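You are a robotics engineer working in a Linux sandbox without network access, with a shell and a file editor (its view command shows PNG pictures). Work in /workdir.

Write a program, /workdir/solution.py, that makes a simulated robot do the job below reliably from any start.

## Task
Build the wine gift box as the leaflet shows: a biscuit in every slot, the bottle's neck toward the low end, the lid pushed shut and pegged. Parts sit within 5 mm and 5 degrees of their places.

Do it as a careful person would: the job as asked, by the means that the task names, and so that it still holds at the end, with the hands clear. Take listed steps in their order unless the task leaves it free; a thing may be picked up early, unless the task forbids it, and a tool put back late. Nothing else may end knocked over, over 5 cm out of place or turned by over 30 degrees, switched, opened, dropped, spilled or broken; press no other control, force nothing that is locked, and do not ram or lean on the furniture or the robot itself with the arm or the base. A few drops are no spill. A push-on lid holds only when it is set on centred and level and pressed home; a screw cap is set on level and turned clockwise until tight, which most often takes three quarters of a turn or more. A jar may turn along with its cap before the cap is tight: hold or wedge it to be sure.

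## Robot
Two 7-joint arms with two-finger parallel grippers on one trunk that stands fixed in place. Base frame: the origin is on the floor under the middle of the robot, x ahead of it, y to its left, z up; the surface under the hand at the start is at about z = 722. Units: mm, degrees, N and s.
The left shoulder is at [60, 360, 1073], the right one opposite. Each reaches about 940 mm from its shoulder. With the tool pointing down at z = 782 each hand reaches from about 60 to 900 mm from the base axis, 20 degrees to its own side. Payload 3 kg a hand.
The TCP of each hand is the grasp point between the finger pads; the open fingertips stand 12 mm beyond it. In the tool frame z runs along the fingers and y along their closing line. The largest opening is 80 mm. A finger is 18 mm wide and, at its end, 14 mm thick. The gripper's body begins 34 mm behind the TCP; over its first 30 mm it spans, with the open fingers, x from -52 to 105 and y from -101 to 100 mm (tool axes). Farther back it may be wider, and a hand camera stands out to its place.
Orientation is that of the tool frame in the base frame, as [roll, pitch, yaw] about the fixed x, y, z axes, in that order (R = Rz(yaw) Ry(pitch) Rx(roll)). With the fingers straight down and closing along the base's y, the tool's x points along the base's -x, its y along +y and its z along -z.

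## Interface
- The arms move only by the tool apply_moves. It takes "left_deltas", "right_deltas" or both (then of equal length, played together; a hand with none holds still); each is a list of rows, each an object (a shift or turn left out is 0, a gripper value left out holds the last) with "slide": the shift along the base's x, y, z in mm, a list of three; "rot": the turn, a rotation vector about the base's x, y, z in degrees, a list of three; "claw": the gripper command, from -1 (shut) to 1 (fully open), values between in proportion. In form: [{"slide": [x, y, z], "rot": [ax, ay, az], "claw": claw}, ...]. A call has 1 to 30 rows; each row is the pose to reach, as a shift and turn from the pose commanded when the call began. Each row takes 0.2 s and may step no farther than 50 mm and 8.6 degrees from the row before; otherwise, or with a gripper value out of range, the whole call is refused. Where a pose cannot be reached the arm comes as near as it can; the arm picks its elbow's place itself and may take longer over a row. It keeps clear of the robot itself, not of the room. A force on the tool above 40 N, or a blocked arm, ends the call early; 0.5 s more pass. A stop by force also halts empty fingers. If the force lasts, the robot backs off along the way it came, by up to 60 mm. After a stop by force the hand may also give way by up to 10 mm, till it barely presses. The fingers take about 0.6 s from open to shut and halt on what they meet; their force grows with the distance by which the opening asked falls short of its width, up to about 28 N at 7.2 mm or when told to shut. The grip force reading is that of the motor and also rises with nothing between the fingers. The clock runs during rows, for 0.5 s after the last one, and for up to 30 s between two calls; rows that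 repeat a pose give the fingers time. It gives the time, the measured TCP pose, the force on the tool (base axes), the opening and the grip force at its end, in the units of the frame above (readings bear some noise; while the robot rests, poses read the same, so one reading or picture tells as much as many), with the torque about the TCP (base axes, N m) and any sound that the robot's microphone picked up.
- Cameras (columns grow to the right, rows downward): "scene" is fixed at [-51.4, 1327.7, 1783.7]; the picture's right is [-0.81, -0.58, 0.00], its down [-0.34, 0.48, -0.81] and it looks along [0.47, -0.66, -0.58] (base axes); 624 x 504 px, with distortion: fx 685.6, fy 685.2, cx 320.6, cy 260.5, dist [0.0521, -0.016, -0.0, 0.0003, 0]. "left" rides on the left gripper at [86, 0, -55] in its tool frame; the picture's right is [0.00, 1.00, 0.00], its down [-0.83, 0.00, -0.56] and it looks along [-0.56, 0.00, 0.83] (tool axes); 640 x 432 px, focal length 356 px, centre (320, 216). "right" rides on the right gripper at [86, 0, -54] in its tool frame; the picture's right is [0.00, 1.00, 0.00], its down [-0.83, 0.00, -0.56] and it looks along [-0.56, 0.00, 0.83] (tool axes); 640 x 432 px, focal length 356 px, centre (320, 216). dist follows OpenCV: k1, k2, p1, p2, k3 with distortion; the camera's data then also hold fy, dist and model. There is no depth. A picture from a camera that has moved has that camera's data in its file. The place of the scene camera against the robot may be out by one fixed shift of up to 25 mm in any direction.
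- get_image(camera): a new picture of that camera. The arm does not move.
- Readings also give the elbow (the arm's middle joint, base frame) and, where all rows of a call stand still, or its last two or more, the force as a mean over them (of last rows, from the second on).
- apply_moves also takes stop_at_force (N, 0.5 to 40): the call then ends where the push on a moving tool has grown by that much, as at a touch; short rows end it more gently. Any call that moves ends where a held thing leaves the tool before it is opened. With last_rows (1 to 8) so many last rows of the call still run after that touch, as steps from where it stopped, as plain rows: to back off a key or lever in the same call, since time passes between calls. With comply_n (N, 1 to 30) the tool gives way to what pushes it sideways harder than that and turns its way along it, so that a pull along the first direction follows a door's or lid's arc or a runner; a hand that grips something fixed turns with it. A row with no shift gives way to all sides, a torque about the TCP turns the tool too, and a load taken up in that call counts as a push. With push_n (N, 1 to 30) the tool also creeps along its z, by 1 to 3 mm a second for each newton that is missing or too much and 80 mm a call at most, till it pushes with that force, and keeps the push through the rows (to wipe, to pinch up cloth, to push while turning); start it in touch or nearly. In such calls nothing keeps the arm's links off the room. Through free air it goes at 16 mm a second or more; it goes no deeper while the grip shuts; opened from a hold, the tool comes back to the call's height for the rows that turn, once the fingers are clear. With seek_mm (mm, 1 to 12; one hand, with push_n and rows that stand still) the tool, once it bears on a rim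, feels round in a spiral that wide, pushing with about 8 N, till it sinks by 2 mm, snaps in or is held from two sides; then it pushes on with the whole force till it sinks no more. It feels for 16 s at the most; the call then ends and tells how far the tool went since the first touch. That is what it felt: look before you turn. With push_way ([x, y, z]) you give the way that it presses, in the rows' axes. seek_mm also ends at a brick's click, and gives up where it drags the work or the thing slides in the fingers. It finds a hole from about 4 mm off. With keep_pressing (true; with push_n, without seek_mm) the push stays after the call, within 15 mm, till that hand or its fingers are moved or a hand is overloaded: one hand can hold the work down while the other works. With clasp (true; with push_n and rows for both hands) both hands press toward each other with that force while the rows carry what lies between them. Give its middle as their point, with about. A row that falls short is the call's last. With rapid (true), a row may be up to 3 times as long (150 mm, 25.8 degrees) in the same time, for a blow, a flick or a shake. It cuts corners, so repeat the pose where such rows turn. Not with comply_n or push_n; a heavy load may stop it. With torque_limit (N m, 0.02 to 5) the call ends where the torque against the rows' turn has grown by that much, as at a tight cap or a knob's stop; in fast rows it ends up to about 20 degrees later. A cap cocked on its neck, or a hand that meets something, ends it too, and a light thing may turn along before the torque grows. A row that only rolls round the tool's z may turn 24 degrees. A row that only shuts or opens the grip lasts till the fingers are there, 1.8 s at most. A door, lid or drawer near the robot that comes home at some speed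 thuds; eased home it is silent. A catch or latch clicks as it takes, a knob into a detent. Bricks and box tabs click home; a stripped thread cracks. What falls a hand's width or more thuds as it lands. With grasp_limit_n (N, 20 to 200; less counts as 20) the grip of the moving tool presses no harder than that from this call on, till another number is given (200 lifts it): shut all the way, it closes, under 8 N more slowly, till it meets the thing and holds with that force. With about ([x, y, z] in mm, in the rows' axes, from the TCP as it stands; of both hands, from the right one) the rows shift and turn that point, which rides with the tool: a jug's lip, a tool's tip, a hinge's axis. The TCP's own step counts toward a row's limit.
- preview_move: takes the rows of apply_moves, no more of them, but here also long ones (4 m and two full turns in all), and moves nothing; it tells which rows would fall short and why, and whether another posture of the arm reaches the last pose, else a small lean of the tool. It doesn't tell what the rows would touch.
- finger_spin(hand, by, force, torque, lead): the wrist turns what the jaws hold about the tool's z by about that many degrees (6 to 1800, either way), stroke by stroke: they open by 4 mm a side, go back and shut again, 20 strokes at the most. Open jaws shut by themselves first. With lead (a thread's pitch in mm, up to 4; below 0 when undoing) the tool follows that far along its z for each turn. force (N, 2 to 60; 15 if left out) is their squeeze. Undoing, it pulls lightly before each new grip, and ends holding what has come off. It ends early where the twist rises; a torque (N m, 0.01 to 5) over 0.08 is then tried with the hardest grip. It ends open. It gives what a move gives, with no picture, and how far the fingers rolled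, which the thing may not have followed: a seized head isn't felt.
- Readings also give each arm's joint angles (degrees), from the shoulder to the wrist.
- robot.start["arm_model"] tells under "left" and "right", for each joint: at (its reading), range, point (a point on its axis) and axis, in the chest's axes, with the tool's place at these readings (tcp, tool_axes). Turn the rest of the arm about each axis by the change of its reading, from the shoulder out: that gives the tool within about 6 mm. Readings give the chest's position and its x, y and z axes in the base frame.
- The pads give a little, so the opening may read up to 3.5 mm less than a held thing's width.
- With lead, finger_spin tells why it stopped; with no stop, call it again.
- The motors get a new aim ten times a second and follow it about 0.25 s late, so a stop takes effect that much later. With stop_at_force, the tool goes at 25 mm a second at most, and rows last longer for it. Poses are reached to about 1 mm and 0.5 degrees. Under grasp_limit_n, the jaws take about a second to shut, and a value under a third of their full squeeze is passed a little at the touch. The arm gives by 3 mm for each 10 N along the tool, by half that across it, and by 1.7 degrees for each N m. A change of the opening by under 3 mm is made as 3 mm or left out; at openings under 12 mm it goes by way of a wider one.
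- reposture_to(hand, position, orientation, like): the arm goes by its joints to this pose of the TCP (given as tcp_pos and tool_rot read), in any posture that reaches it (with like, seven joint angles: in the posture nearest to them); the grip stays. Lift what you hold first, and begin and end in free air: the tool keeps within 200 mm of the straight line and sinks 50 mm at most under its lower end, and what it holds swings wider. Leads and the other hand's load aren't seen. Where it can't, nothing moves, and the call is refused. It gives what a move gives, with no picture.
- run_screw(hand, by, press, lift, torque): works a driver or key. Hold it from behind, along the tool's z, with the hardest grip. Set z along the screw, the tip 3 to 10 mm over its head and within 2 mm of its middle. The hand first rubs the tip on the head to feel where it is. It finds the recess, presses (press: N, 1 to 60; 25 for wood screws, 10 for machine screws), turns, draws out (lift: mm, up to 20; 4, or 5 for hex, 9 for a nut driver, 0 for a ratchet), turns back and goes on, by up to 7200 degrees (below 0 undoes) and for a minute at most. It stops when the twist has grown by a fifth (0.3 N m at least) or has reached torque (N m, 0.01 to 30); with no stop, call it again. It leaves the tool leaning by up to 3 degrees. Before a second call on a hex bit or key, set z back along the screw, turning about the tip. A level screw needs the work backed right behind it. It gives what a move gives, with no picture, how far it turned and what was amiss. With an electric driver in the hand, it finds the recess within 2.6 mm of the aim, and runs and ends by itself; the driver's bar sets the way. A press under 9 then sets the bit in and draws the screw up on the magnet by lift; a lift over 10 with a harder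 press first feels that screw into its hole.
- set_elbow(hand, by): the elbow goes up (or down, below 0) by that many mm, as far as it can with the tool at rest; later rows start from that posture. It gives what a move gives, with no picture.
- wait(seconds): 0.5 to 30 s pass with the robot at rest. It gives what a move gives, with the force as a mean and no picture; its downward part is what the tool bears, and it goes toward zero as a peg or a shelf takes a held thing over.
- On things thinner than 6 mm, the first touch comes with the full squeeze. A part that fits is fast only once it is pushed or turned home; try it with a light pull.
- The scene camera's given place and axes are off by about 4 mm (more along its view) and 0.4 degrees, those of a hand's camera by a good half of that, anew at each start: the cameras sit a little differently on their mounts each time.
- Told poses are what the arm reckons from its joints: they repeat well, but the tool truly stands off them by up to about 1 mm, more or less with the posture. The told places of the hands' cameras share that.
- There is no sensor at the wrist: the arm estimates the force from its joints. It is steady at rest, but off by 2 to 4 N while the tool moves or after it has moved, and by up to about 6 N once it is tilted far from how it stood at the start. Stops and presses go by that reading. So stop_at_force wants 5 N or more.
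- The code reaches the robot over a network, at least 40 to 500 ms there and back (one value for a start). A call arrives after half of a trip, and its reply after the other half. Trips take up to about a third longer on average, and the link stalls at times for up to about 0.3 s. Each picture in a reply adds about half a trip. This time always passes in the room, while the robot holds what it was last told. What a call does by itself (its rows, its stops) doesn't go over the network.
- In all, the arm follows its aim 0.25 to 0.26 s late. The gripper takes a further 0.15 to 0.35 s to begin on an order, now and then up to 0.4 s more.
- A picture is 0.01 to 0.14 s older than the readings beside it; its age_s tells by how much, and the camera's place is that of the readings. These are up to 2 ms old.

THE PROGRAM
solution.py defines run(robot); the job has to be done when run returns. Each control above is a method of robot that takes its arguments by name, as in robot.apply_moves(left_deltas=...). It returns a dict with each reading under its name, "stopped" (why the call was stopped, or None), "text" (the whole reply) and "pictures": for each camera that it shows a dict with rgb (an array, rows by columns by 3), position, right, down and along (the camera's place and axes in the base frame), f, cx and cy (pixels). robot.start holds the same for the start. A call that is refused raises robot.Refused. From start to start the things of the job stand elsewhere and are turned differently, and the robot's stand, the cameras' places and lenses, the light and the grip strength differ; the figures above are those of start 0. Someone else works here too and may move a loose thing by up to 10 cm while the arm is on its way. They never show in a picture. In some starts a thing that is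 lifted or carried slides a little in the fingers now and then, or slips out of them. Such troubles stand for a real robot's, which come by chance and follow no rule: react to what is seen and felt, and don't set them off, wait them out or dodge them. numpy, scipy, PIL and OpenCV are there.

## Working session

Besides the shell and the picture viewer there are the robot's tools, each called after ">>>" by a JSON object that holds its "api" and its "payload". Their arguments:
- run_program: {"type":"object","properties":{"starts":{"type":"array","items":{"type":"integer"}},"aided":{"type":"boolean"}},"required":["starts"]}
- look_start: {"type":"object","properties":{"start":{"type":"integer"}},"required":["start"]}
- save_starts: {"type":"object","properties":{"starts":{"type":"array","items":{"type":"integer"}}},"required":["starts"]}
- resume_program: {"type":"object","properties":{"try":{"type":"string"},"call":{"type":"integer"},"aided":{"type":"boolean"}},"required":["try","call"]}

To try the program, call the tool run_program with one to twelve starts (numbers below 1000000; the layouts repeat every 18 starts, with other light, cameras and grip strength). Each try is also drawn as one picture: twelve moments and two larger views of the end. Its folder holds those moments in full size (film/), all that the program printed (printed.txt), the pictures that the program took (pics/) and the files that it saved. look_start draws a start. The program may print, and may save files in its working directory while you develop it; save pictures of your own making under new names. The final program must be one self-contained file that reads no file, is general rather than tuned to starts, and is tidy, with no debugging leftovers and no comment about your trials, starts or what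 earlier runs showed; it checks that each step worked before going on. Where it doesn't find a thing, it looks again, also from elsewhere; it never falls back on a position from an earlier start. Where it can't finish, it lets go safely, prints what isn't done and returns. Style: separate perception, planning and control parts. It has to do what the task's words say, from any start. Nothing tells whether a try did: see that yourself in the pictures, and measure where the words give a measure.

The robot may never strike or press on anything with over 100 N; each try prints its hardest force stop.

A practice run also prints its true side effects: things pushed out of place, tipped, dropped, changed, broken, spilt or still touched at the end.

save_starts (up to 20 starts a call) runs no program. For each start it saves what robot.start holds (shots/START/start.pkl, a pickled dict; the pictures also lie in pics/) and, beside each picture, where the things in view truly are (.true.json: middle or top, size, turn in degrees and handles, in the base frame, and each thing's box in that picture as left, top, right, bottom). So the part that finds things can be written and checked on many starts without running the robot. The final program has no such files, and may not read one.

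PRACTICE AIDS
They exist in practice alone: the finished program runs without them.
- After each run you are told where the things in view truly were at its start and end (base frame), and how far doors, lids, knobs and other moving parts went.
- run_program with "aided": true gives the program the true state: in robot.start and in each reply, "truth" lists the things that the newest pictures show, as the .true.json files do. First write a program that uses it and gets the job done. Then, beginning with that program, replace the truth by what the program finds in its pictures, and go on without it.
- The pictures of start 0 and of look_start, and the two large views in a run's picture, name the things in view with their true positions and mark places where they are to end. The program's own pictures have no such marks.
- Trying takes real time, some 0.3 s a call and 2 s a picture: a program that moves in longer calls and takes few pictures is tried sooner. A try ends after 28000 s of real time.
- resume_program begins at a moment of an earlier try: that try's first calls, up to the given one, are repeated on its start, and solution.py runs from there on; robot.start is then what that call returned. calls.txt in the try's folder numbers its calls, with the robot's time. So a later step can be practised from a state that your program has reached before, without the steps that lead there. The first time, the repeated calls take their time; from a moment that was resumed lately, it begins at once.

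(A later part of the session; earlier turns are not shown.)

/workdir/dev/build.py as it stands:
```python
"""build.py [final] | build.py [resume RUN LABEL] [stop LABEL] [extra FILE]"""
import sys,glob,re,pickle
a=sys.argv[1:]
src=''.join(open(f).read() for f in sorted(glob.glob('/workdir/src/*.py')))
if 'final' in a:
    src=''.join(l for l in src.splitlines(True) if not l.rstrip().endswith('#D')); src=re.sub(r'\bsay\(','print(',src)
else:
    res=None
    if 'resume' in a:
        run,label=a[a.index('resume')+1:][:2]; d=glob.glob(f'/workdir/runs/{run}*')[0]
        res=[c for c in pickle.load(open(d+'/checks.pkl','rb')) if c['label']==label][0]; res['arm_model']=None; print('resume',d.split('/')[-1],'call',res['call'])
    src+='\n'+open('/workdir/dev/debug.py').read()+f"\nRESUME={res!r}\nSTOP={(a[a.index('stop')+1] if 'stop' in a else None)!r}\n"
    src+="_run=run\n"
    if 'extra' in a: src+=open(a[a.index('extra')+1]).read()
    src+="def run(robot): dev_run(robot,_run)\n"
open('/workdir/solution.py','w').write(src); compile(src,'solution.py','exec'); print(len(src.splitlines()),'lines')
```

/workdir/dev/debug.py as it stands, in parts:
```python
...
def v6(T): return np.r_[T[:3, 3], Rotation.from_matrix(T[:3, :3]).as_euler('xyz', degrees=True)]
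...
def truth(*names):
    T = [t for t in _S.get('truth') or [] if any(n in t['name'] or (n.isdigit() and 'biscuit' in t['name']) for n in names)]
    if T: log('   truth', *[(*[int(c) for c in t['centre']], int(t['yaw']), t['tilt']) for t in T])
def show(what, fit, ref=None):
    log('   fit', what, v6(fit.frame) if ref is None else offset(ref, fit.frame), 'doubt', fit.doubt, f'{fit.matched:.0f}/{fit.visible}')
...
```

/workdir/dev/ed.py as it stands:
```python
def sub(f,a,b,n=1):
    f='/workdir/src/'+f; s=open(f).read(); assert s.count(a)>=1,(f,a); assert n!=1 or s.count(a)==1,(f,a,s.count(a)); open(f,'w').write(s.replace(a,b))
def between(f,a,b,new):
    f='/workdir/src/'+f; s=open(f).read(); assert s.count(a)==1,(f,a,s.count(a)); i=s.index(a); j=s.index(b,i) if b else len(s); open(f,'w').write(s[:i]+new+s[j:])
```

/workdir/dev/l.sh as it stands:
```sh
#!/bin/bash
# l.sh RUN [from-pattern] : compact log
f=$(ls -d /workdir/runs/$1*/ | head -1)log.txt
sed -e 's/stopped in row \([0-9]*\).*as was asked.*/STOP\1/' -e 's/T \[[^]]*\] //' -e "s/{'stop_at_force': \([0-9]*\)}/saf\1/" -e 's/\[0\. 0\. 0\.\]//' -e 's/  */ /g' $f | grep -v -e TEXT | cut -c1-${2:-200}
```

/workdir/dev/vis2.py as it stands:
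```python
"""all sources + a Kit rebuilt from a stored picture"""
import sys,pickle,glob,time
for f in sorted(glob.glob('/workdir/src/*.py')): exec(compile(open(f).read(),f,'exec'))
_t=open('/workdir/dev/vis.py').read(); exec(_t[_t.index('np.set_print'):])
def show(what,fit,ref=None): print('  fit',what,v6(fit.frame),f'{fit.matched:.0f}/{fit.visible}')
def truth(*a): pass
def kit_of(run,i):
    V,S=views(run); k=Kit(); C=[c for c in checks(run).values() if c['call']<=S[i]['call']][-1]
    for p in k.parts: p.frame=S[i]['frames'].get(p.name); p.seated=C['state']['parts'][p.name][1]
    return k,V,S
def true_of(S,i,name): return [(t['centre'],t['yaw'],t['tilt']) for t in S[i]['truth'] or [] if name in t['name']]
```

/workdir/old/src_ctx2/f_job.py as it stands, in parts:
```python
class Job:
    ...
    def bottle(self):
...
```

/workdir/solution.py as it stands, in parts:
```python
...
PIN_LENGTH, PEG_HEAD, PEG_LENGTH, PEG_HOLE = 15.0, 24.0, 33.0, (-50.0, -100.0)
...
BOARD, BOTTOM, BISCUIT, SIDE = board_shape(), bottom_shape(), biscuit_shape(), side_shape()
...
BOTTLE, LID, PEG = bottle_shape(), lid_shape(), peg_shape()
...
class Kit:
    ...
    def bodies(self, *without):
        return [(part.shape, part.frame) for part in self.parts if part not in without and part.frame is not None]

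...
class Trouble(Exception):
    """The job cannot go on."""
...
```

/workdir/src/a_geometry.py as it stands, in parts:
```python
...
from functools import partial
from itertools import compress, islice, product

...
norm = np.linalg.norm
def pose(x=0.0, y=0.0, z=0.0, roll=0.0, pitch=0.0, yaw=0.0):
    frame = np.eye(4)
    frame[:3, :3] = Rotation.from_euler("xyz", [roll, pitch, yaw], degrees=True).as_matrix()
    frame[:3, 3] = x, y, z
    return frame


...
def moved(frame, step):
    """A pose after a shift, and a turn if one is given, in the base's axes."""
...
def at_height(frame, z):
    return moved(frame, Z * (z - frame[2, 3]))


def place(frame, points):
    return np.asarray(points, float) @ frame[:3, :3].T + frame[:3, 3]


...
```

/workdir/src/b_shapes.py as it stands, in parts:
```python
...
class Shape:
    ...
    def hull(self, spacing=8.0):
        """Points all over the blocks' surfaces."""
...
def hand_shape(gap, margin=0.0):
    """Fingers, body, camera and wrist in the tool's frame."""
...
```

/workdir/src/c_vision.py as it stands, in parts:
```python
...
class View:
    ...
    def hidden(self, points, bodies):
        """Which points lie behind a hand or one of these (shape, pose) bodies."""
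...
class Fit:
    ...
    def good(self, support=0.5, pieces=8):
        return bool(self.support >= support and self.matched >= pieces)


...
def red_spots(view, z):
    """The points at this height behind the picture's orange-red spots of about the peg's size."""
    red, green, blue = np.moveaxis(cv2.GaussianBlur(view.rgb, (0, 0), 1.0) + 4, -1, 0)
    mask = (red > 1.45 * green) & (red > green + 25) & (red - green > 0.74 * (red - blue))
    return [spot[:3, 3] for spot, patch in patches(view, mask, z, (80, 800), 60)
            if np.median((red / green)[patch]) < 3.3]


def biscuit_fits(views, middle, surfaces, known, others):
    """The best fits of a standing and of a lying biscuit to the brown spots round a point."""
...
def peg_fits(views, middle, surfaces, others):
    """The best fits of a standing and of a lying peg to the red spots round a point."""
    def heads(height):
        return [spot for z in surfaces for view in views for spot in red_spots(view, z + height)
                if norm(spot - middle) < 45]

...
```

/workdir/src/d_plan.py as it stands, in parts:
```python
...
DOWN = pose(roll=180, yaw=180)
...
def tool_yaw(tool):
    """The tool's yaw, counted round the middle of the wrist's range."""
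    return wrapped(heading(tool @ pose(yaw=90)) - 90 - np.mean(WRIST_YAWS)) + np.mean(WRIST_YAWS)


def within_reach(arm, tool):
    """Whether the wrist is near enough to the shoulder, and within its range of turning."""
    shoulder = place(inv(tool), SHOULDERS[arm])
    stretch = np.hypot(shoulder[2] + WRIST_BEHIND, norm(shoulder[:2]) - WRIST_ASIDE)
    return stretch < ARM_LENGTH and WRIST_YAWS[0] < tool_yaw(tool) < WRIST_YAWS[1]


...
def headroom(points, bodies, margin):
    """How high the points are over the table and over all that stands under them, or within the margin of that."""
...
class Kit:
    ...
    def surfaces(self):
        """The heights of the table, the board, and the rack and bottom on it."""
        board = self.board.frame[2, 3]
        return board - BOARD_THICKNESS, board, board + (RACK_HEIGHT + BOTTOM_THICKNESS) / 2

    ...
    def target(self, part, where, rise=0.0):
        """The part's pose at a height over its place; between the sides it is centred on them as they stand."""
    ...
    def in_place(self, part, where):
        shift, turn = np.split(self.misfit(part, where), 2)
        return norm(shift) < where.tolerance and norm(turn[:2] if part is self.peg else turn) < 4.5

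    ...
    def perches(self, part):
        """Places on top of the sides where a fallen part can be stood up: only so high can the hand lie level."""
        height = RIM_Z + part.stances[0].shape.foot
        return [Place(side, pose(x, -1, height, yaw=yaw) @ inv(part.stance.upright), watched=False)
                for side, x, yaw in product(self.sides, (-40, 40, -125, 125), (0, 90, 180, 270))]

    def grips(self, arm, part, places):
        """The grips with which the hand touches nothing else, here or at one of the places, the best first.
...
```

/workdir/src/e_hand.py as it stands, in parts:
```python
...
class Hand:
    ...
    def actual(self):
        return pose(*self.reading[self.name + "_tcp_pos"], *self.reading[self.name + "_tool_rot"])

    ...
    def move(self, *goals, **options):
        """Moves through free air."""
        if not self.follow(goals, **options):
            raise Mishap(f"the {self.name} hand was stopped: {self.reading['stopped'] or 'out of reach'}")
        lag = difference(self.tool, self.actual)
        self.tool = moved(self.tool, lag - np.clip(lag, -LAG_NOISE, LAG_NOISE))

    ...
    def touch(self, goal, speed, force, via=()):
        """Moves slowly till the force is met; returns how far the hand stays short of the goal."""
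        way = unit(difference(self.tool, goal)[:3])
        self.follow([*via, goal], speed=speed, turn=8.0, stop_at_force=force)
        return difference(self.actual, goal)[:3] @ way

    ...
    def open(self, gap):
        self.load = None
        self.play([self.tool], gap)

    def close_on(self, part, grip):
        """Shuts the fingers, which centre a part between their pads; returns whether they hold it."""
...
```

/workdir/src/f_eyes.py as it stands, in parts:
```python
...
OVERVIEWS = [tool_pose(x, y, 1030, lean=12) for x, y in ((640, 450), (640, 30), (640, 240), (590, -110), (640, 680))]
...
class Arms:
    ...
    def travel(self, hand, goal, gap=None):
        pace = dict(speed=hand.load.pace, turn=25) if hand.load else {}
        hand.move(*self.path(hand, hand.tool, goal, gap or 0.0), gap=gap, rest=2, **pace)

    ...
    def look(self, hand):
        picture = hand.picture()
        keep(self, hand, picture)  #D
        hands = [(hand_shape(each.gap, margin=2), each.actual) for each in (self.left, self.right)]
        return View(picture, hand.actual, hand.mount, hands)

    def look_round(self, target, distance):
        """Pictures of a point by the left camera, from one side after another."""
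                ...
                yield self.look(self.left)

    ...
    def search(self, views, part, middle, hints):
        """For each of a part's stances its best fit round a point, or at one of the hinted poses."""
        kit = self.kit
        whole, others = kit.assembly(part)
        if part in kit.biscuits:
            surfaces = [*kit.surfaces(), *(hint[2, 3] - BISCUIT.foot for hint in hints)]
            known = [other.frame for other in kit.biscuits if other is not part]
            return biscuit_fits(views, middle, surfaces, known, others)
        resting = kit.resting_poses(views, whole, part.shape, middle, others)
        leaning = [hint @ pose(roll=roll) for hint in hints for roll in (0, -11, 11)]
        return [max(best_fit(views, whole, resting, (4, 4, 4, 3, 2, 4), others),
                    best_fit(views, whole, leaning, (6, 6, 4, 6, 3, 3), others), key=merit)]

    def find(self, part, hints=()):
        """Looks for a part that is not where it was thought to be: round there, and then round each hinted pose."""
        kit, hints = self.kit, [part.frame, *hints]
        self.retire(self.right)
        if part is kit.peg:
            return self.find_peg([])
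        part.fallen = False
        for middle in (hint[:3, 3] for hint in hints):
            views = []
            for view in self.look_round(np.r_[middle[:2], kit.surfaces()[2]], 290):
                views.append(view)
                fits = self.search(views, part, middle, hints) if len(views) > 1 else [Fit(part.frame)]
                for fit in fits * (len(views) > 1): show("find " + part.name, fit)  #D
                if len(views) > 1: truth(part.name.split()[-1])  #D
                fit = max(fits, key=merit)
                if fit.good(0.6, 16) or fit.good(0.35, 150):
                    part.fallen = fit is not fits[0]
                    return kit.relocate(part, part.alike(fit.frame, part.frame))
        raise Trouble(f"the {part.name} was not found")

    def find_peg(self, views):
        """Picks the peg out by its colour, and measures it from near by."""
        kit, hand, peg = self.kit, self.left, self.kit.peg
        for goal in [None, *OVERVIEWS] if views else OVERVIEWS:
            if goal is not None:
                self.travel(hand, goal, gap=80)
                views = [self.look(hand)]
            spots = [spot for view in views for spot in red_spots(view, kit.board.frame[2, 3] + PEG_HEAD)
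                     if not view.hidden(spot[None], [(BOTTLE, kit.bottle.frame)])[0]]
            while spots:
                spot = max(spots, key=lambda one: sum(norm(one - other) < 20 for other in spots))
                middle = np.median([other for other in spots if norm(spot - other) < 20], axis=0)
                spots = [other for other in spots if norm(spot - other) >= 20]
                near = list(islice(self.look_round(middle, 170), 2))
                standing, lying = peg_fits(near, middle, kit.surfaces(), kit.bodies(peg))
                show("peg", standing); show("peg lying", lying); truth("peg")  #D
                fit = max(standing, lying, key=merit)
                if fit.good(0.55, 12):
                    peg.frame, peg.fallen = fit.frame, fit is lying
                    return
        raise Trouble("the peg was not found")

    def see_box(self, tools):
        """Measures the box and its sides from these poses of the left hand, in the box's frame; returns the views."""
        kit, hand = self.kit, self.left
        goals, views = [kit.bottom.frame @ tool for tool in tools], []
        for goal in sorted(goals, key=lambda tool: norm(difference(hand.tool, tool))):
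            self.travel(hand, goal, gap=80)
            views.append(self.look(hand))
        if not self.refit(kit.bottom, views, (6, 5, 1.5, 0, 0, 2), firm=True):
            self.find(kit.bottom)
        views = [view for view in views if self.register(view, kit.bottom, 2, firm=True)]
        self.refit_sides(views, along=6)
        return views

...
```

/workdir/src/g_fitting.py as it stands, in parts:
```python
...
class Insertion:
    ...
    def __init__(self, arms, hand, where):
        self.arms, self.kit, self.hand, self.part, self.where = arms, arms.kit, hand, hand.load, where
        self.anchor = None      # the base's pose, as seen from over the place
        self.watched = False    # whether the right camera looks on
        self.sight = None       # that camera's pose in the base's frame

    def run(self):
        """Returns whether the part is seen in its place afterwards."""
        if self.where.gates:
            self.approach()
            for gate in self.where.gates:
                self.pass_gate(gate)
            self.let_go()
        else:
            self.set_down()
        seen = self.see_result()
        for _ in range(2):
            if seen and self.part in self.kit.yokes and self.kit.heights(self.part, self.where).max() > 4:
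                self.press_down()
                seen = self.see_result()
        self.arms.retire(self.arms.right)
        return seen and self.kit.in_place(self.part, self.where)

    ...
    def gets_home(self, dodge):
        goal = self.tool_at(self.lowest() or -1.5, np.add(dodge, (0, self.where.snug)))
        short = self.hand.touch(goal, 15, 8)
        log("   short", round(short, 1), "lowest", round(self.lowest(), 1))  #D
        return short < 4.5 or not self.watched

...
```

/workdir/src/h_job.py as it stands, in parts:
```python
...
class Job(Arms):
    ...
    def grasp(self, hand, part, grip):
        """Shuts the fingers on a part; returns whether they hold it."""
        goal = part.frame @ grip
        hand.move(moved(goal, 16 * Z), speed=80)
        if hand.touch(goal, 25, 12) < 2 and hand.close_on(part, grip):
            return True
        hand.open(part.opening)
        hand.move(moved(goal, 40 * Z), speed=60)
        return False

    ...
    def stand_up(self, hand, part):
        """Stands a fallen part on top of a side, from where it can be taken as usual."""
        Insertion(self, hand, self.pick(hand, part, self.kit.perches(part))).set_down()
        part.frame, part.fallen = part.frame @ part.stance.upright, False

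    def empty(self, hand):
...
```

```bash
cd /workdir; cat > /tmp/t3.py <<'E'
exec(open('/workdir/dev/vis2.py').read())
k,V,S=kit_of('029_start57',50)
p=k.biscuits[4]; p.fallen=True; p.frame=pose(771.4,344.7,735.7,.5,.5,94.7)
for w,f,g in islice(k.grips('left',p,k.perches(p)),0,44,3): print(v6(f@g@DOWN).round(),v6(k.target(p,w)@g@DOWN).round())
E
python3 /tmp/t3.py 2>&1 | grep -v -i -e gimbal -e 'return np' | head -20; bash dev/l.sh 029_start57 400 | sed -n "/DROP biscuit 5/,\$p" | grep preview | head -3;  bash dev/l.sh 029_start60 300 | grep -B5 -A2 'was stopped' | cut -c1-250; grep -B3 'was stopped' runs/029_start60/log.txt | grep TEXT | cut -c1-400
```

```text
#91 t170.5 l n6 [ 0. 0. -16.] [-0. -0. -0.] saf12 -> [758. 128.2 765.5] lag [ 0.1 -0.6 0.1] [-179.7 -0.2 -121. ] F [0.1 0. 0.5] gap 80.0 0.1 q4,7 76.1 78.5 
#92 t172.2 l n1 [0. 0. 0.] -1.0 -> [758. 128.2 765.6] lag [ 0.1 -0.6 0.2] [-179.7 -0.2 -121. ] F [0.1 0. 0.6] gap 54.4 42.8 q4,7 76.1 78.5 
#93 t173.3 l n2 [0. 0. 0.] -> [758. 128.2 765.5] lag [ 0.1 -0.6 0.1] [-179.7 -0.2 -121. ] F [0.1 0. 0.5] gap 54.4 43.0 q4,7 76.1 78.5 
#94 t175.3 l n6 [ 0. 0. 25.] -> [758. 128.4 790. ] lag [ 0.1 -0.4 -0.4] [-179.7 -0.2 -121. ] F [ 0.7 0.3 -0.6] gap 54.4 43.2 q4,7 77.3 79.4 
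#95 t180.5 l n30 [-41.64 170.76 54.99] [ 17.54 62.71 -62.99] -> [735.3 214. 845. ] lag [ 152.1 -16.2 -149. ] F [-1.3 0.6 -1.6] gap 54.4 42.7 q4,7 26.3 41.7 
>> Trying again: the left hand was stopped: out of reach.
#96 t185.4 l n21 [ 22.35 -85.59 -70.5 ] [ -8.86 -31.35 31.42] -> [758.4 128.2 774.8] lag [ 0.8 -0.2 0.3] [-179.6 -0.2 -121.1] F [ 1. -0.2 0.2] gap 54.4 42.7 q4,7 76.5 72.9 
#97 t187.3 l n6 [ -0. 0. -12.] [-0. -0. 0.] saf8 -> [758.4 128.4 765.1] lag [ 0.8 -0. 2.6] [-179.6 -0.2 -121.1] F [-1. -1. 4.5] gap 54.4 42.7 q4,7 75.8 72.9 
```

```bash
cd /workdir; cat >> /tmp/t3.py <<'E'
print(v6(k.board.frame),v6(k.bottom.frame))
for turn in (0,180):
    t=p.frame@pose(yaw=turn)@p.stance.grip; pts=place(moved(t,3*Z),hand_shape(p.opening).hull())
    print(within_reach('left',t),tool_yaw(t),[(q.name,round(headroom(pts,[(q.shape,q.frame)],1.5),1)) for q in k.parts if q is not p and headroom(pts,[(q.shape,q.frame)],1.5)<3])
E
python3 /tmp/t3.py 2>&1 | tail -4
```

```text
[724.53 189.87 733.25   0.     0.     0.12] [775.08 189.39 751.49  -0.    -0.   -89.3 ]
True 94.69563662149528 [('bottom', np.float64(-13.1))]
True -85.30436337850477 [('bottom', np.float64(-13.1)), ('far side', np.float64(-42.3))]
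```

```bash
cd /workdir; cat > /tmp/e.py <<'E'
exec(open('/workdir/dev/ed.py').read())
sub('g_fitting.py','''        self.sight = None       # that camera's pose in the base's frame
''','''        self.sight = None       # that camera's pose in the base's frame
        self.smooth = True      # whether the part went all the way down
''')
sub('g_fitting.py','return seen and self.kit.in_place(self.part, self.where)','return seen and self.smooth and self.kit.in_place(self.part, self.where)')
sub('g_fitting.py','''        return short < 4.5 or not self.watched''','''        self.smooth = short < 4.5
        return self.smooth or not self.watched''')
sub('h_job.py','''        if hand.touch(goal, 25, 12) < 2 and hand.close_on(part, grip):
            return True
''','''        there = hand.touch(goal, 25, 12) < 2
        if there and part.fallen:
            hand.touch(moved(goal, -3 * Z), 10, 8)
            hand.move(at_height(hand.tool, hand.actual[2, 3]), speed=20, rest=1)
        if there and hand.close_on(part, grip):
            return True
''')
sub('h_job.py','''        part.frame, part.fallen = part.frame @ part.stance.upright, False
''','''        part.frame = part.frame @ part.stance.upright
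        self.find(part)
''')
between('f_eyes.py','''        if part in kit.biscuits:
            surfaces''','        resting = kit.resting','''        surfaces = [*kit.surfaces(), *(hint[2, 3] - part.shape.foot for hint in hints)]
        if part is kit.peg:
            return peg_fits(views, middle, [*surfaces, kit.lid.frame[2, 3] + LID_THICKNESS], others)
        if part in kit.biscuits:
            known = [other.frame for other in kit.biscuits if other is not part]
            return biscuit_fits(views, middle, surfaces, known, others)
''')
E
python3 /tmp/e.py; grep -n "6" src/b_shapes.py | grep -n -e 'lid' -e '49.5'; grep -n "+ 6\|, 6)" src/*.py | cut -c1-170
```

```text
20:244:    shape.line((135, -49.5, 6), (135, 49.5, 6), Z, -X, EITHER)
21:245:    shape.line((-135, -49.5, 6), (-135, 49.5, 6), Z, X, BRIGHT)
22:247:        shape.line((-135, way * 49.5, 6), (135, way * 49.5, 6), Z, -way * Y, BRIGHT)
24:250:    shape.block(span(135), span(49.5), (0, 6))
src/b_shapes.py:244:    shape.line((135, -49.5, 6), (135, 49.5, 6), Z, -X, EITHER)
src/b_shapes.py:245:    shape.line((-135, -49.5, 6), (-135, 49.5, 6), Z, X, BRIGHT)
src/b_shapes.py:247:        shape.line((-135, way * 49.5, 6), (135, way * 49.5, 6), Z, -way * Y, BRIGHT)
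src/b_shapes.py:250:    shape.block(span(135), span(49.5), (0, 6))
src/c_vision.py:170:        steps = np.stack(np.meshgrid(*axes, indexing="ij"), -1).reshape(-1, 6)
src/d_plan.py:164:                        Place(box, pose(END_X, 0, GROOVE_Z[0] + 6 - PIN_LENGTH, yaw=90), (PIN_LENGTH,)), clearance=14)
src/f_eyes.py:122:        near, far = (5, 5, 1.5, 0, 0, 2), (25, 25, 1.5, 0, 0, 6)
src/f_eyes.py:213:                    pose(-LID_HALF_LENGTH, 0, 6))
src/g_fitting.py:6:EAR_SLIDE = [(-2.5, 1.7, 6), (0.7, 1.7, 6), (2.5, -1.7, 6), (4, 0.3, 5), (7, 0, 0)]     # depth, shift aside, tilt
src/g_fitting.py:201:        part.frame = fit.frame if fit.good(0.4, 6) else goal
src/g_fitting.py:202:        return fit.good(0.4, 6)
src/h_job.py:109:                    hand.touch(moved(start, pull + 6.5 * unit(pull)), 20, 15)
```

```bash
cd /workdir; cat > /tmp/e.py <<'E'
exec(open('/workdir/dev/ed.py').read())
sub('f_eyes.py','''        surfaces = [*kit.surfaces(), *(hint[2, 3] - part.shape.foot for hint in hints)]
        if part is kit.peg:
            return peg_fits(views, middle, [*surfaces, kit.lid.frame[2, 3] + LID_THICKNESS], others)
        if part in kit.biscuits:
''','''        if part in kit.biscuits:
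            surfaces = [*kit.surfaces(), *(hint[2, 3] - BISCUIT.foot for hint in hints)]
''')
sub('f_eyes.py','return self.find_peg([])','return self.find_peg([], hints)')
between('f_eyes.py','    def find_peg(self, views):','    def see_box','''    def red_places(self, views):
        """The points where these views, and then new overviews, show something of the peg's colour."""
        kit, hand = self.kit, self.left
        for goal in [None, *OVERVIEWS]:
            if goal is not None:
                self.travel(hand, goal, gap=80)
                views = [self.look(hand)]
            spots = [spot for view in views for spot in red_spots(view, kit.board.frame[2, 3] + PEG_HEAD)
                     if not view.hidden(spot[None], [(BOTTLE, kit.bottle.frame)])[0]]
            while spots:
                spot = max(spots, key=lambda one: sum(norm(one - other) < 20 for other in spots))
                yield np.median([other for other in spots if norm(spot - other) < 20], axis=0)
                spots = [other for other in spots if norm(spot - other) >= 20]

    def find_peg(self, views, hints=()):
        """Looks for the peg under each hinted pose and then wherever its colour shows; measures it from near by."""
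        kit, peg = self.kit, self.kit.peg
        others, points = kit.bodies(peg), [hint[:3, 3] for hint in hints]
        under = [point - headroom(point[None], others, 0) * Z for point in points]
        surfaces = [*kit.surfaces(), *(point[2] for point in (*points, *under))]
        for middle in chain(under, self.red_places(views)):
            standing, lying = peg_fits(list(islice(self.look_round(middle, 170), 2)), middle, surfaces, others)
            show("peg", standing); show("peg lying", lying); truth("peg")  #D
            fit = max(standing, lying, key=merit)
            if fit.good(0.55, 12):
                peg.frame, peg.fallen = fit.frame, fit is lying
                return
        raise Trouble("the peg was not found")

''')
sub('c_vision.py','if norm(spot - middle) < 45]','if norm(spot[:2] - middle[:2]) < 60]')
sub('a_geometry.py','from itertools import compress','from itertools import chain, compress')
E
python3 /tmp/e.py; grep -v -e '^_WHEN' -e '^_GROUPS' dev/x_drop.py > dev/x_drop_core.py; (cat dev/x_drop_core.py; echo "_WHEN=(1.0,5)"; echo "_GROUPS=[(['near side','far side','tall end','low end','body yoke','neck yoke','bottle','lid','peg'],None)]") > dev/x_drop.py; sed -i 's/^def v6(T).*/import warnings as _w; _w.filterwarnings("ignore", message="Gimbal")\n&/' dev/debug.py; python3 dev/build.py final; python3 - <<'E'
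print([ (i+1,len(l)) for i,l in enumerate(open('/workdir/solution.py').read().splitlines()) if len(l)>120])
E
```

```text
1862 lines
[(736, 121), (1413, 122)]
```

```bash
cd /workdir; (cat dev/x_drop_core.py; echo "_WHEN=(1.0,5)"; echo "_GROUPS=[(['near side','tall end','bottle','peg'],None),(['far side','body yoke','lid','peg'],None),(['low end','neck yoke','bottle','peg'],None),(['neck yoke','lid','peg'],None)]") > dev/x_drop.py; python3 dev/build.py extra dev/x_drop.py
```

```text
2000 lines
```

>>> {"api": "run_program", "payload": {"starts": [62,63,64,65,66,67,68,69,70], "aided": true}}

```text
start 62: the program ran to its end; ended at 1084 s after 602 calls; force stops 0; side effects: none; picture: runs/030_start62/film.png
truly, at the start (base frame, mm): beech biscuit middle [675.0, 305.0, 749.0], turned 0.0 degrees; beech biscuit middle [675.0, 271.0, 749.0], turned 0.0 degrees; beech biscuit middle [675.0, 237.0, 749.0], turned 0.0 degrees; beech biscuit middle [675.0, 203.0, 749.0], turned 0.0 degrees; beech biscuit middle [675.0, 169.0, 749.0], turned 0.0 degrees; beech biscuit middle [675.0, 135.0, 749.0], turned 0.0 degrees; trimmed box side middle [725.0, 384.0, 779.0], turned 0.0 degrees; trimmed box side middle [725.0, 439.0, 779.0], turned 0.0 degrees; tall box end middle [650.0, 498.0, 779.0], turned 0.0 degrees; low box end middle [800.0, 498.0, 771.0], turned 0.0 degrees; walnut body yoke middle [650.0, 555.0, 754.0], turned 0.0 degrees; walnut neck yoke middle [800.0, 555.0, 761.0], turned 0.0 degrees; small wine bottle middle [725.0, -25.0, 769.0], turned 0.0 degrees; thin pine lid middle [725.0, -145.0, 759.0], turned 0.0 degrees; red lid peg middle [567.0, 125.0, 750.0], turned -17.0 degrees; gift box parts board middle [725.0,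 190.0, 743.0], turned -90.0 degrees
truly, at the end (base frame, mm): trimmed box side middle [726.0, 188.0, 797.0], turned -89.0 degrees; trimmed box side middle [837.0, 189.0, 797.0], turned 91.0 degrees; tall box end middle [781.0, 325.0, 797.0], turned 1.0 degrees; low box end middle [782.0, 53.0, 789.0], turned 1.0 degrees; thin pine lid middle [781.0, 181.0, 838.0], turned -90.0 degrees; red lid peg middle [782.0, 53.0, 834.0], turned -15.0 degrees; gift box parts board middle [725.0, 190.0, 743.0], turned -90.0 degrees
plan {'near side': [1.1], 'tall end': [2.0], 'bottle': [4.0], 'peg': [1.7]}
Trying again: the near side slipped out of the fingers.
Trying again: the biscuit 6 slipped out of the fingers.
Trying again: the tall end slipped out of the fingers.
Trying again: the bottle slipped out of the fingers.
Trying again: the peg slipped out of the fingers.
The box is built.
real 1680 calls 602 pictures 170

start 63: the program ran to its end; ended at 1087 s after 571 calls; force stops 0; side effects: none; picture: runs/030_start63/film.png
truly, at the start (base frame, mm): beech biscuit middle [675.0, 305.0, 749.0], turned 0.0 degrees; beech biscuit middle [675.0, 271.0, 749.0], turned 0.0 degrees; beech biscuit middle [675.0, 237.0, 749.0], turned 0.0 degrees; beech biscuit middle [675.0, 203.0, 749.0], turned 0.0 degrees; beech biscuit middle [675.0, 169.0, 749.0], turned 0.0 degrees; beech biscuit middle [675.0, 135.0, 749.0], turned 0.0 degrees; trimmed box side middle [725.0, 384.0, 779.0], turned 0.0 degrees; trimmed box side middle [725.0, 439.0, 779.0], turned 0.0 degrees; tall box end middle [650.0, 498.0, 779.0], turned 0.0 degrees; low box end middle [800.0, 498.0, 771.0], turned 0.0 degrees; walnut body yoke middle [650.0, 555.0, 754.0],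 turned 0.0 degrees; walnut neck yoke middle [800.0, 555.0, 761.0], turned 0.0 degrees; small wine bottle middle [725.0, -25.0, 769.0], turned 0.0 degrees; thin pine lid middle [725.0, -145.0, 759.0], turned 0.0 degrees; red lid peg middle [625.0, 122.0, 750.0], turned 6.0 degrees; gift box parts board middle [725.0, 190.0, 743.0], turned -90.0 degrees
truly, at the end (base frame, mm): trimmed box side middle [723.0, 190.0, 797.0], turned -90.0 degrees; trimmed box side middle [833.0, 190.0, 797.0], turned 90.0 degrees; tall box end middle [779.0, 325.0, 797.0], turned 0.0 degrees; low box end middle [779.0, 54.0, 789.0], turned 0.0 degrees; thin pine lid middle [778.0, 182.0, 838.0], turned -90.0 degrees; red lid peg middle [778.0, 54.0, 834.0], turned 7.0 degrees; gift box parts board middle [725.0, 190.0, 743.0], turned -90.0 degrees
plan {'neck yoke': [3.8], 'lid': [2.9], 'peg': [2.7]}
Trying again: the neck yoke slipped out of the fingers.
Trying again: the lid slipped out of the fingers.
Trying again: the lid slipped out of the fingers.
Trying again: the peg slipped out of the fingers.
The box is built.
real 1619 calls 571 pictures 159

start 64: the program ran to its end; ended at 1086 s after 572 calls; force stops 0; side effects: none; picture: runs/030_start64/film.png
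truly, at the start (base frame, mm): beech biscuit middle [675.0, 305.0, 749.0], turned 0.0 degrees; beech biscuit middle [675.0, 271.0, 749.0], turned 0.0 degrees; beech biscuit middle [675.0, 237.0, 749.0], turned 0.0 degrees; beech biscuit middle [675.0, 203.0, 749.0], turned 0.0 degrees; beech biscuit middle [675.0, 169.0, 749.0], turned 0.0 degrees; beech biscuit middle [675.0, 135.0, 749.0], turned 0.0 degrees; trimmed box side middle [725.0, 384.0, 779.0], turned 0.0 degrees; trimmed box side middle [725.0, 439.0, 779.0], turned 0.0 degrees; tall box end middle [650.0, 498.0, 779.0], turned 0.0 degrees; low box end middle [800.0, 498.0, 771.0], turned 0.0 degrees; walnut body yoke middle [650.0, 555.0, 754.0], turned 0.0 degrees; walnut neck yoke middle [800.0, 555.0, 761.0], turned 0.0 degrees; small wine bottle middle [725.0, -25.0, 769.0], turned 0.0 degrees; thin pine lid middle [725.0, -145.0, 759.0], turned 0.0 degrees; red lid peg middle [575.0, 131.0, 750.0], turned -133.0 degrees; gift box parts board middle [725.0, 190.0, 743.0], turned -90.0 degrees
truly, at the end (base frame, mm): trimmed box side middle [723.0, 188.0, 797.0], turned -90.0 degrees; trimmed box side middle [833.0, 188.0, 797.0], turned 90.0 degrees; tall box end middle [778.0, 325.0, 797.0], turned 0.0 degrees; low box end middle [778.0, 54.0, 789.0], turned 0.0 degrees; thin pine lid middle [778.0, 181.0, 838.0], turned -90.0 degrees; red lid peg middle [778.0, 54.0, 834.0], turned -132.0 degrees; gift box parts board middle [725.0, 190.0, 743.0], turned -90.0 degrees
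plan {'far side': [2.4], 'body yoke': [4.5], 'lid': [2.5], 'peg': [1.4]}
Trying again: the far side slipped out of the fingers.
Trying again: the body yoke slipped out of the fingers.
Trying again: the lid slipped out of the fingers.
Trying again: the peg slipped out of the fingers.
The box is built.
real 1530 calls 572 pictures 159

start 65: the program ran to its end; ended at 1084 s after 608 calls; force stops 0; side effects: none; picture: runs/030_start65/film.png
truly, at the start (base frame, mm): beech biscuit middle [675.0, 305.0, 749.0], turned 0.0 degrees; beech biscuit middle [675.0, 271.0, 749.0], turned 0.0 degrees; beech biscuit middle [675.0, 237.0, 749.0], turned 0.0 degrees; beech biscuit middle [675.0, 203.0, 749.0], turned 0.0 degrees; beech biscuit middle [675.0, 169.0, 749.0], turned 0.0 degrees; beech biscuit middle [675.0, 135.0, 749.0], turned 0.0 degrees; trimmed box side middle [725.0, 384.0, 779.0], turned 0.0 degrees; trimmed box side middle [725.0, 439.0, 779.0], turned 0.0 degrees; tall box end middle [650.0, 498.0, 779.0], turned 0.0 degrees; low box end middle [800.0, 498.0, 771.0], turned 0.0 degrees; walnut body yoke middle [650.0, 555.0, 754.0], turned 0.0 degrees; walnut neck yoke middle [800.0, 555.0, 761.0], turned 0.0 degrees; small wine bottle middle [725.0, -25.0, 769.0], turned 0.0 degrees; thin pine lid middle [725.0, -145.0, 759.0], turned 0.0 degrees; red lid peg middle [571.0, 189.0, 750.0], turned 152.0 degrees; gift box parts board middle [725.0, 190.0, 743.0], turned -90.0 degrees
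truly, at the end (base frame, mm): trimmed box side middle [723.0, 190.0, 797.0], turned -90.0 degrees; trimmed box side middle [834.0, 190.0, 797.0], turned 90.0 degrees; tall box end middle [779.0, 325.0, 797.0], turned 0.0 degrees; low box end middle [778.0, 54.0, 789.0], turned 0.0 degrees; thin pine lid middle [778.0, 183.0, 838.0], turned -90.0 degrees; red lid peg middle [778.0, 55.0, 834.0], turned 150.0 degrees; gift box parts board middle [725.0, 190.0, 743.0], turned -90.0 degrees
plan {'low end': [2.4], 'neck yoke': [4.2], 'bottle': [3.8], 'peg': [5.0]}
Trying again: the low end slipped out of the fingers.
Trying again: the neck yoke slipped out of the fingers.
Trying again: the bottle slipped out of the fingers.
Trying again: the peg slipped out of the fingers.
The box is built.
real 1704 calls 608 pictures 171

start 66: the program ran to its end; ended at 1059 s after 579 calls; force stops 0; side effects: none; picture: runs/030_start66/film.png
truly, at the start (base frame, mm): beech biscuit middle [675.0, 305.0, 749.0], turned 0.0 degrees; beech biscuit middle [675.0, 271.0, 749.0], turned 0.0 degrees; beech biscuit middle [675.0, 237.0, 749.0], turned 0.0 degrees; beech biscuit middle [675.0, 203.0, 749.0], turned 0.0 degrees; beech biscuit middle [675.0, 169.0, 749.0], turned 0.0 degrees; beech biscuit middle [675.0, 135.0, 749.0], turned 0.0 degrees; trimmed box side middle [725.0, 384.0, 779.0], turned 0.0 degrees; trimmed box side middle [725.0, 439.0, 779.0], turned 0.0 degrees; tall box end middle [650.0, 498.0, 779.0], turned 0.0 degrees; low box end middle [800.0, 498.0, 771.0], turned 0.0 degrees; walnut body yoke middle [650.0, 555.0, 754.0], turned 0.0 degrees; walnut neck yoke middle [800.0, 555.0, 761.0], turned 0.0 degrees; small wine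 bottle middle [725.0, -25.0, 769.0], turned 0.0 degrees; thin pine lid middle [725.0, -145.0, 759.0], turned 0.0 degrees; red lid peg middle [595.0, 289.0, 750.0], turned -47.0 degrees; gift box parts board middle [725.0, 190.0, 743.0], turned -90.0 degrees
truly, at the end (base frame, mm): trimmed box side middle [723.0, 190.0, 797.0], turned -90.0 degrees; trimmed box side middle [834.0, 189.0, 797.0], turned 90.0 degrees; tall box end middle [779.0, 326.0, 797.0], turned 0.0 degrees; low box end middle [778.0, 55.0, 789.0], turned 0.0 degrees; thin pine lid middle [779.0, 184.0, 838.0], turned -90.0 degrees; red lid peg middle [778.0, 55.0, 834.0], turned -48.0 degrees; gift box parts board middle [725.0, 190.0, 743.0], turned -90.0 degrees
plan {'neck yoke': [4.5], 'lid': [1.0], 'peg': [1.2]}
Trying again: the neck yoke slipped out of the fingers.
Trying again: the neck yoke slipped out of the fingers.
Trying again: the lid slipped out of the fingers.
Trying again: the peg slipped out of the fingers.
The box is built.
real 1654 calls 579 pictures 161

start 67: the program ran to its end; ended at 1121 s after 567 calls; force stops 0; side effects: none; picture: runs/030_start67/film.png
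truly, at the start (base frame, mm): beech biscuit middle [675.0, 305.0, 749.0], turned 0.0 degrees; beech biscuit middle [675.0, 271.0, 749.0], turned 0.0 degrees; beech biscuit middle [675.0, 237.0, 749.0], turned 0.0 degrees; beech biscuit middle [675.0, 203.0, 749.0], turned 0.0 degrees; beech biscuit middle [675.0, 169.0, 749.0], turned 0.0 degrees; beech biscuit middle [675.0, 135.0, 749.0], turned 0.0 degrees; trimmed box side middle [725.0, 384.0, 779.0], turned 0.0 degrees; trimmed box side middle [725.0, 439.0, 779.0], turned 0.0 degrees; tall box end middle [650.0, 498.0, 779.0], turned 0.0 degrees; low box end middle [800.0, 498.0, 771.0], turned 0.0 degrees; walnut body yoke middle [650.0, 555.0, 754.0], turned 0.0 degrees; walnut neck yoke middle [800.0, 555.0, 761.0], turned 0.0 degrees; small wine bottle middle [725.0, -25.0, 769.0], turned 0.0 degrees; thin pine lid middle [725.0, -145.0, 759.0], turned 0.0 degrees; red lid peg middle [610.0, 72.0, 750.0], turned -28.0 degrees; gift box parts board middle [725.0, 190.0, 743.0], turned -90.0 degrees
truly, at the end (base frame, mm): trimmed box side middle [723.0, 189.0, 797.0], turned -90.0 degrees; trimmed box side middle [833.0, 190.0, 797.0], turned 90.0 degrees; tall box end middle [778.0, 325.0, 797.0], turned 1.0 degrees; low box end middle [778.0, 54.0, 789.0], turned 0.0 degrees; thin pine lid middle [777.0, 182.0, 838.0], turned -90.0 degrees; red lid peg middle [778.0, 54.0, 834.0], turned -28.0 degrees; gift box parts board middle [725.0, 190.0, 743.0], turned -90.0 degrees
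plan {'near side': [2.4], 'tall end': [3.7], 'bottle': [3.2], 'peg': [2.5]}
Trying again: the near side slipped out of the fingers.
Trying again: the tall end slipped out of the fingers.
Trying again: the bottle slipped out of the fingers.
Trying again: the peg slipped out of the fingers.
The box is built.
real 1675 calls 567 pictures 159

start 68: the program ran to its end; ended at 762 s after 282 calls; force stops 0; side effects: none; picture: runs/030_start68/film.png
truly, at the start (base frame, mm): beech biscuit middle [675.0, 305.0, 749.0], turned 0.0 degrees; beech biscuit middle [675.0, 271.0, 749.0], turned 0.0 degrees; beech biscuit middle [675.0, 237.0, 749.0], turned 0.0 degrees; beech biscuit middle [675.0, 203.0, 749.0], turned 0.0 degrees; beech biscuit middle [675.0, 169.0, 749.0], turned 0.0 degrees; beech biscuit middle [675.0, 135.0, 749.0], turned 0.0 degrees; trimmed box side middle [725.0, 384.0, 779.0], turned 0.0 degrees; trimmed box side middle [725.0, 439.0, 779.0], turned 0.0 degrees; tall box end middle [650.0, 498.0, 779.0], turned 0.0 degrees; low box end middle [800.0, 498.0, 771.0], turned 0.0 degrees; walnut body yoke middle [650.0, 555.0, 754.0], turned 0.0 degrees; walnut neck yoke middle [800.0, 555.0, 761.0], turned 0.0 degrees; small wine bottle middle [725.0, -25.0, 769.0], turned 0.0 degrees; thin pine lid middle [725.0, -145.0, 759.0], turned 0.0 degrees; red lid peg middle [596.0, 241.0, 750.0], turned 77.0 degrees; gift box parts board middle [725.0, 190.0, 743.0], turned -90.0 degrees
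truly, at the end (base frame, mm): beech biscuit middle [724.0, 274.0, 751.0], turned 91.0 degrees; beech biscuit middle [778.0, 326.0, 751.0], turned 0.0 degrees; beech biscuit middle [726.0, 105.0, 751.0], turned -89.0 degrees; beech biscuit middle [780.0, 55.0, 751.0], turned 1.0 degrees; trimmed box side middle [680.0, 718.0, 731.0], turned 0.0 degrees; trimmed box side middle [834.0, 191.0, 797.0], turned 90.0 degrees; tall box end middle [650.0, 498.0, 779.0], turned 0.0 degrees; low box end middle [800.0, 498.0, 771.0], turned 0.0 degrees; walnut body yoke middle [650.0, 555.0, 754.0], turned 0.0 degrees; walnut neck yoke middle [800.0, 555.0, 761.0], turned 0.0 degrees; small wine bottle middle [725.0, -25.0, 769.0], turned 0.0 degrees; thin pine lid middle [725.0, -145.0, 759.0], turned 0.0 degrees; red lid peg middle [596.0, 241.0, 750.0], turned 77.0 degrees; gift box parts board middle [725.0, 190.0, 743.0], turned -90.0 degrees
plan {'neck yoke': [5.0], 'lid': [4.8], 'peg': [4.0]}
Trying again: the biscuit 6 is not seen in its place.
Trying again: the near side slipped out of the fingers.
Trying again: the near side is not where it was thought to be.
Stopped: the near side was not found. Not done: near_side, tall_end, low_end, body_yoke, neck_yoke, bottle, start_lid, shut_lid, peg.
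real 1169 calls 282 pictures 73

start 69: the program ran to its end; ended at 1600 s after 882 calls; force stops 0; side effects: none; picture: runs/030_start69/film.png
truly, at the start (base frame, mm): beech biscuit middle [675.0, 305.0, 749.0], turned 0.0 degrees; beech biscuit middle [675.0, 271.0, 749.0], turned 0.0 degrees; beech biscuit middle [675.0, 237.0, 749.0], turned 0.0 degrees; beech biscuit middle [675.0, 203.0, 749.0], turned 0.0 degrees; beech biscuit middle [675.0, 169.0, 749.0], turned 0.0 degrees; beech biscuit middle [675.0, 135.0, 749.0], turned 0.0 degrees; trimmed box side middle [725.0, 384.0, 779.0], turned 0.0 degrees; trimmed box side middle [725.0, 439.0, 779.0], turned 0.0 degrees; tall box end middle [650.0, 498.0, 779.0], turned 0.0 degrees; low box end middle [800.0, 498.0, 771.0], turned 0.0 degrees; walnut body yoke middle [650.0, 555.0, 754.0], turned 0.0 degrees; walnut neck yoke middle [800.0, 555.0, 761.0], turned 0.0 degrees; small wine bottle middle [725.0, -25.0, 769.0], turned 0.0 degrees; thin pine lid middle [725.0, -145.0, 759.0], turned 0.0 degrees; red lid peg middle [619.0, 262.0, 750.0], turned 11.0 degrees; gift box parts board middle [725.0, 190.0, 743.0], turned -90.0 degrees
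truly, at the end (base frame, mm): trimmed box side middle [721.0, 157.0, 797.0], turned -89.0 degrees; trimmed box side middle [834.0, 157.0, 797.0], turned 91.0 degrees; tall box end middle [775.0, 342.0, 748.0], turned -1.0 degrees; low box end middle [780.0, 16.0, 789.0], turned 1.0 degrees; small wine bottle middle [779.0, 161.0, 793.0], turned -89.0 degrees; thin pine lid middle [778.0, 167.0, 833.0], turned -89.0 degrees; red lid peg middle [778.0, 39.0, 830.0], turned 12.0 degrees; gift box parts board middle [725.0, 190.0, 743.0], turned -90.0 degrees
plan {'far side': [3.7], 'body yoke': [3.9], 'lid': [3.6], 'peg': [2.2]}
Trying again: the biscuit 3 slipped out of the fingers.
Trying again: the far side slipped out of the fingers.
Trying again: the body yoke slipped out of the fingers.
Trying again: the lid slipped out of the fingers.
Trying again: the peg slipped out of the fingers.
The box is built.
real 2567 calls 882 pictures 271

start 70: the program ran to its end; ended at 332 s after 98 calls; force stops 0; side effects: none; picture: runs/030_start70/film.png
truly, at the start (base frame, mm): beech biscuit middle [675.0, 305.0, 749.0], turned 0.0 degrees; beech biscuit middle [675.0, 271.0, 749.0], turned 0.0 degrees; beech biscuit middle [675.0, 237.0, 749.0], turned 0.0 degrees; beech biscuit middle [675.0, 203.0, 749.0], turned 0.0 degrees; beech biscuit middle [675.0, 169.0, 749.0], turned 0.0 degrees; beech biscuit middle [675.0, 135.0, 749.0], turned 0.0 degrees; trimmed box side middle [725.0, 384.0, 779.0], turned 0.0 degrees; trimmed box side middle [725.0, 439.0, 779.0], turned 0.0 degrees; tall box end middle [650.0, 498.0, 779.0], turned 0.0 degrees; low box end middle [800.0, 498.0, 771.0], turned 0.0 degrees; walnut body yoke middle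 [650.0, 555.0, 754.0], turned 0.0 degrees; walnut neck yoke middle [800.0, 555.0, 761.0], turned 0.0 degrees; small wine bottle middle [725.0, -25.0, 769.0], turned 0.0 degrees; thin pine lid middle [725.0, -145.0, 759.0], turned 0.0 degrees; red lid peg middle [591.0, 281.0, 750.0], turned -87.0 degrees; plywood offcut middle [102.0, 850.0, 749.0], turned 3.0 degrees
truly, at the end (base frame, mm): beech biscuit middle [675.0, 305.0, 749.0], turned 0.0 degrees; beech biscuit middle [675.0, 271.0, 749.0], turned 0.0 degrees; beech biscuit middle [675.0, 237.0, 749.0], turned 0.0 degrees; trimmed box side middle [726.0, 409.0, 775.0], turned 0.0 degrees; trimmed box side middle [725.0, 449.0, 780.0], turned 0.0 degrees; tall box end middle [650.0, 498.0, 779.0], turned 0.0 degrees; low box end middle [800.0, 498.0, 771.0], turned 0.0 degrees; walnut body yoke middle [650.0, 555.0, 754.0], turned 0.0 degrees; walnut neck yoke middle [800.0, 555.0, 761.0], turned 0.0 degrees; small wine bottle middle [725.0, -25.0, 769.0], turned 0.0 degrees; thin pine lid middle [725.0, -145.0, 759.0], turned 0.0 degrees; red lid peg middle [591.0, 281.0, 750.0], turned -88.0 degrees; gift box parts board middle [725.0, 190.0, 743.0], turned -90.0 degrees
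plan {'near side': [3.4], 'tall end': [4.4], 'bottle': [1.9], 'peg': [1.3]}
Trying again: the near side slipped out of the fingers.
Trying again: there is no way to take the near side.
Trying again: there is no way to take the near side.
Trying again: there is no way to take the near side.
Trying again: there is no way to take the near side.
Trying again: there is no way to take the near side.
Stopped: the near side could not be put in its place. Not done: clear, pull, biscuit_1, biscuit_2, biscuit_3, biscuit_4, biscuit_5, biscuit_6, far_side, near_side, tall_end, low_end, body_yoke, neck_yoke, bottle, start_lid, shut_lid, peg.
real 490 calls 98 pictures 28
```

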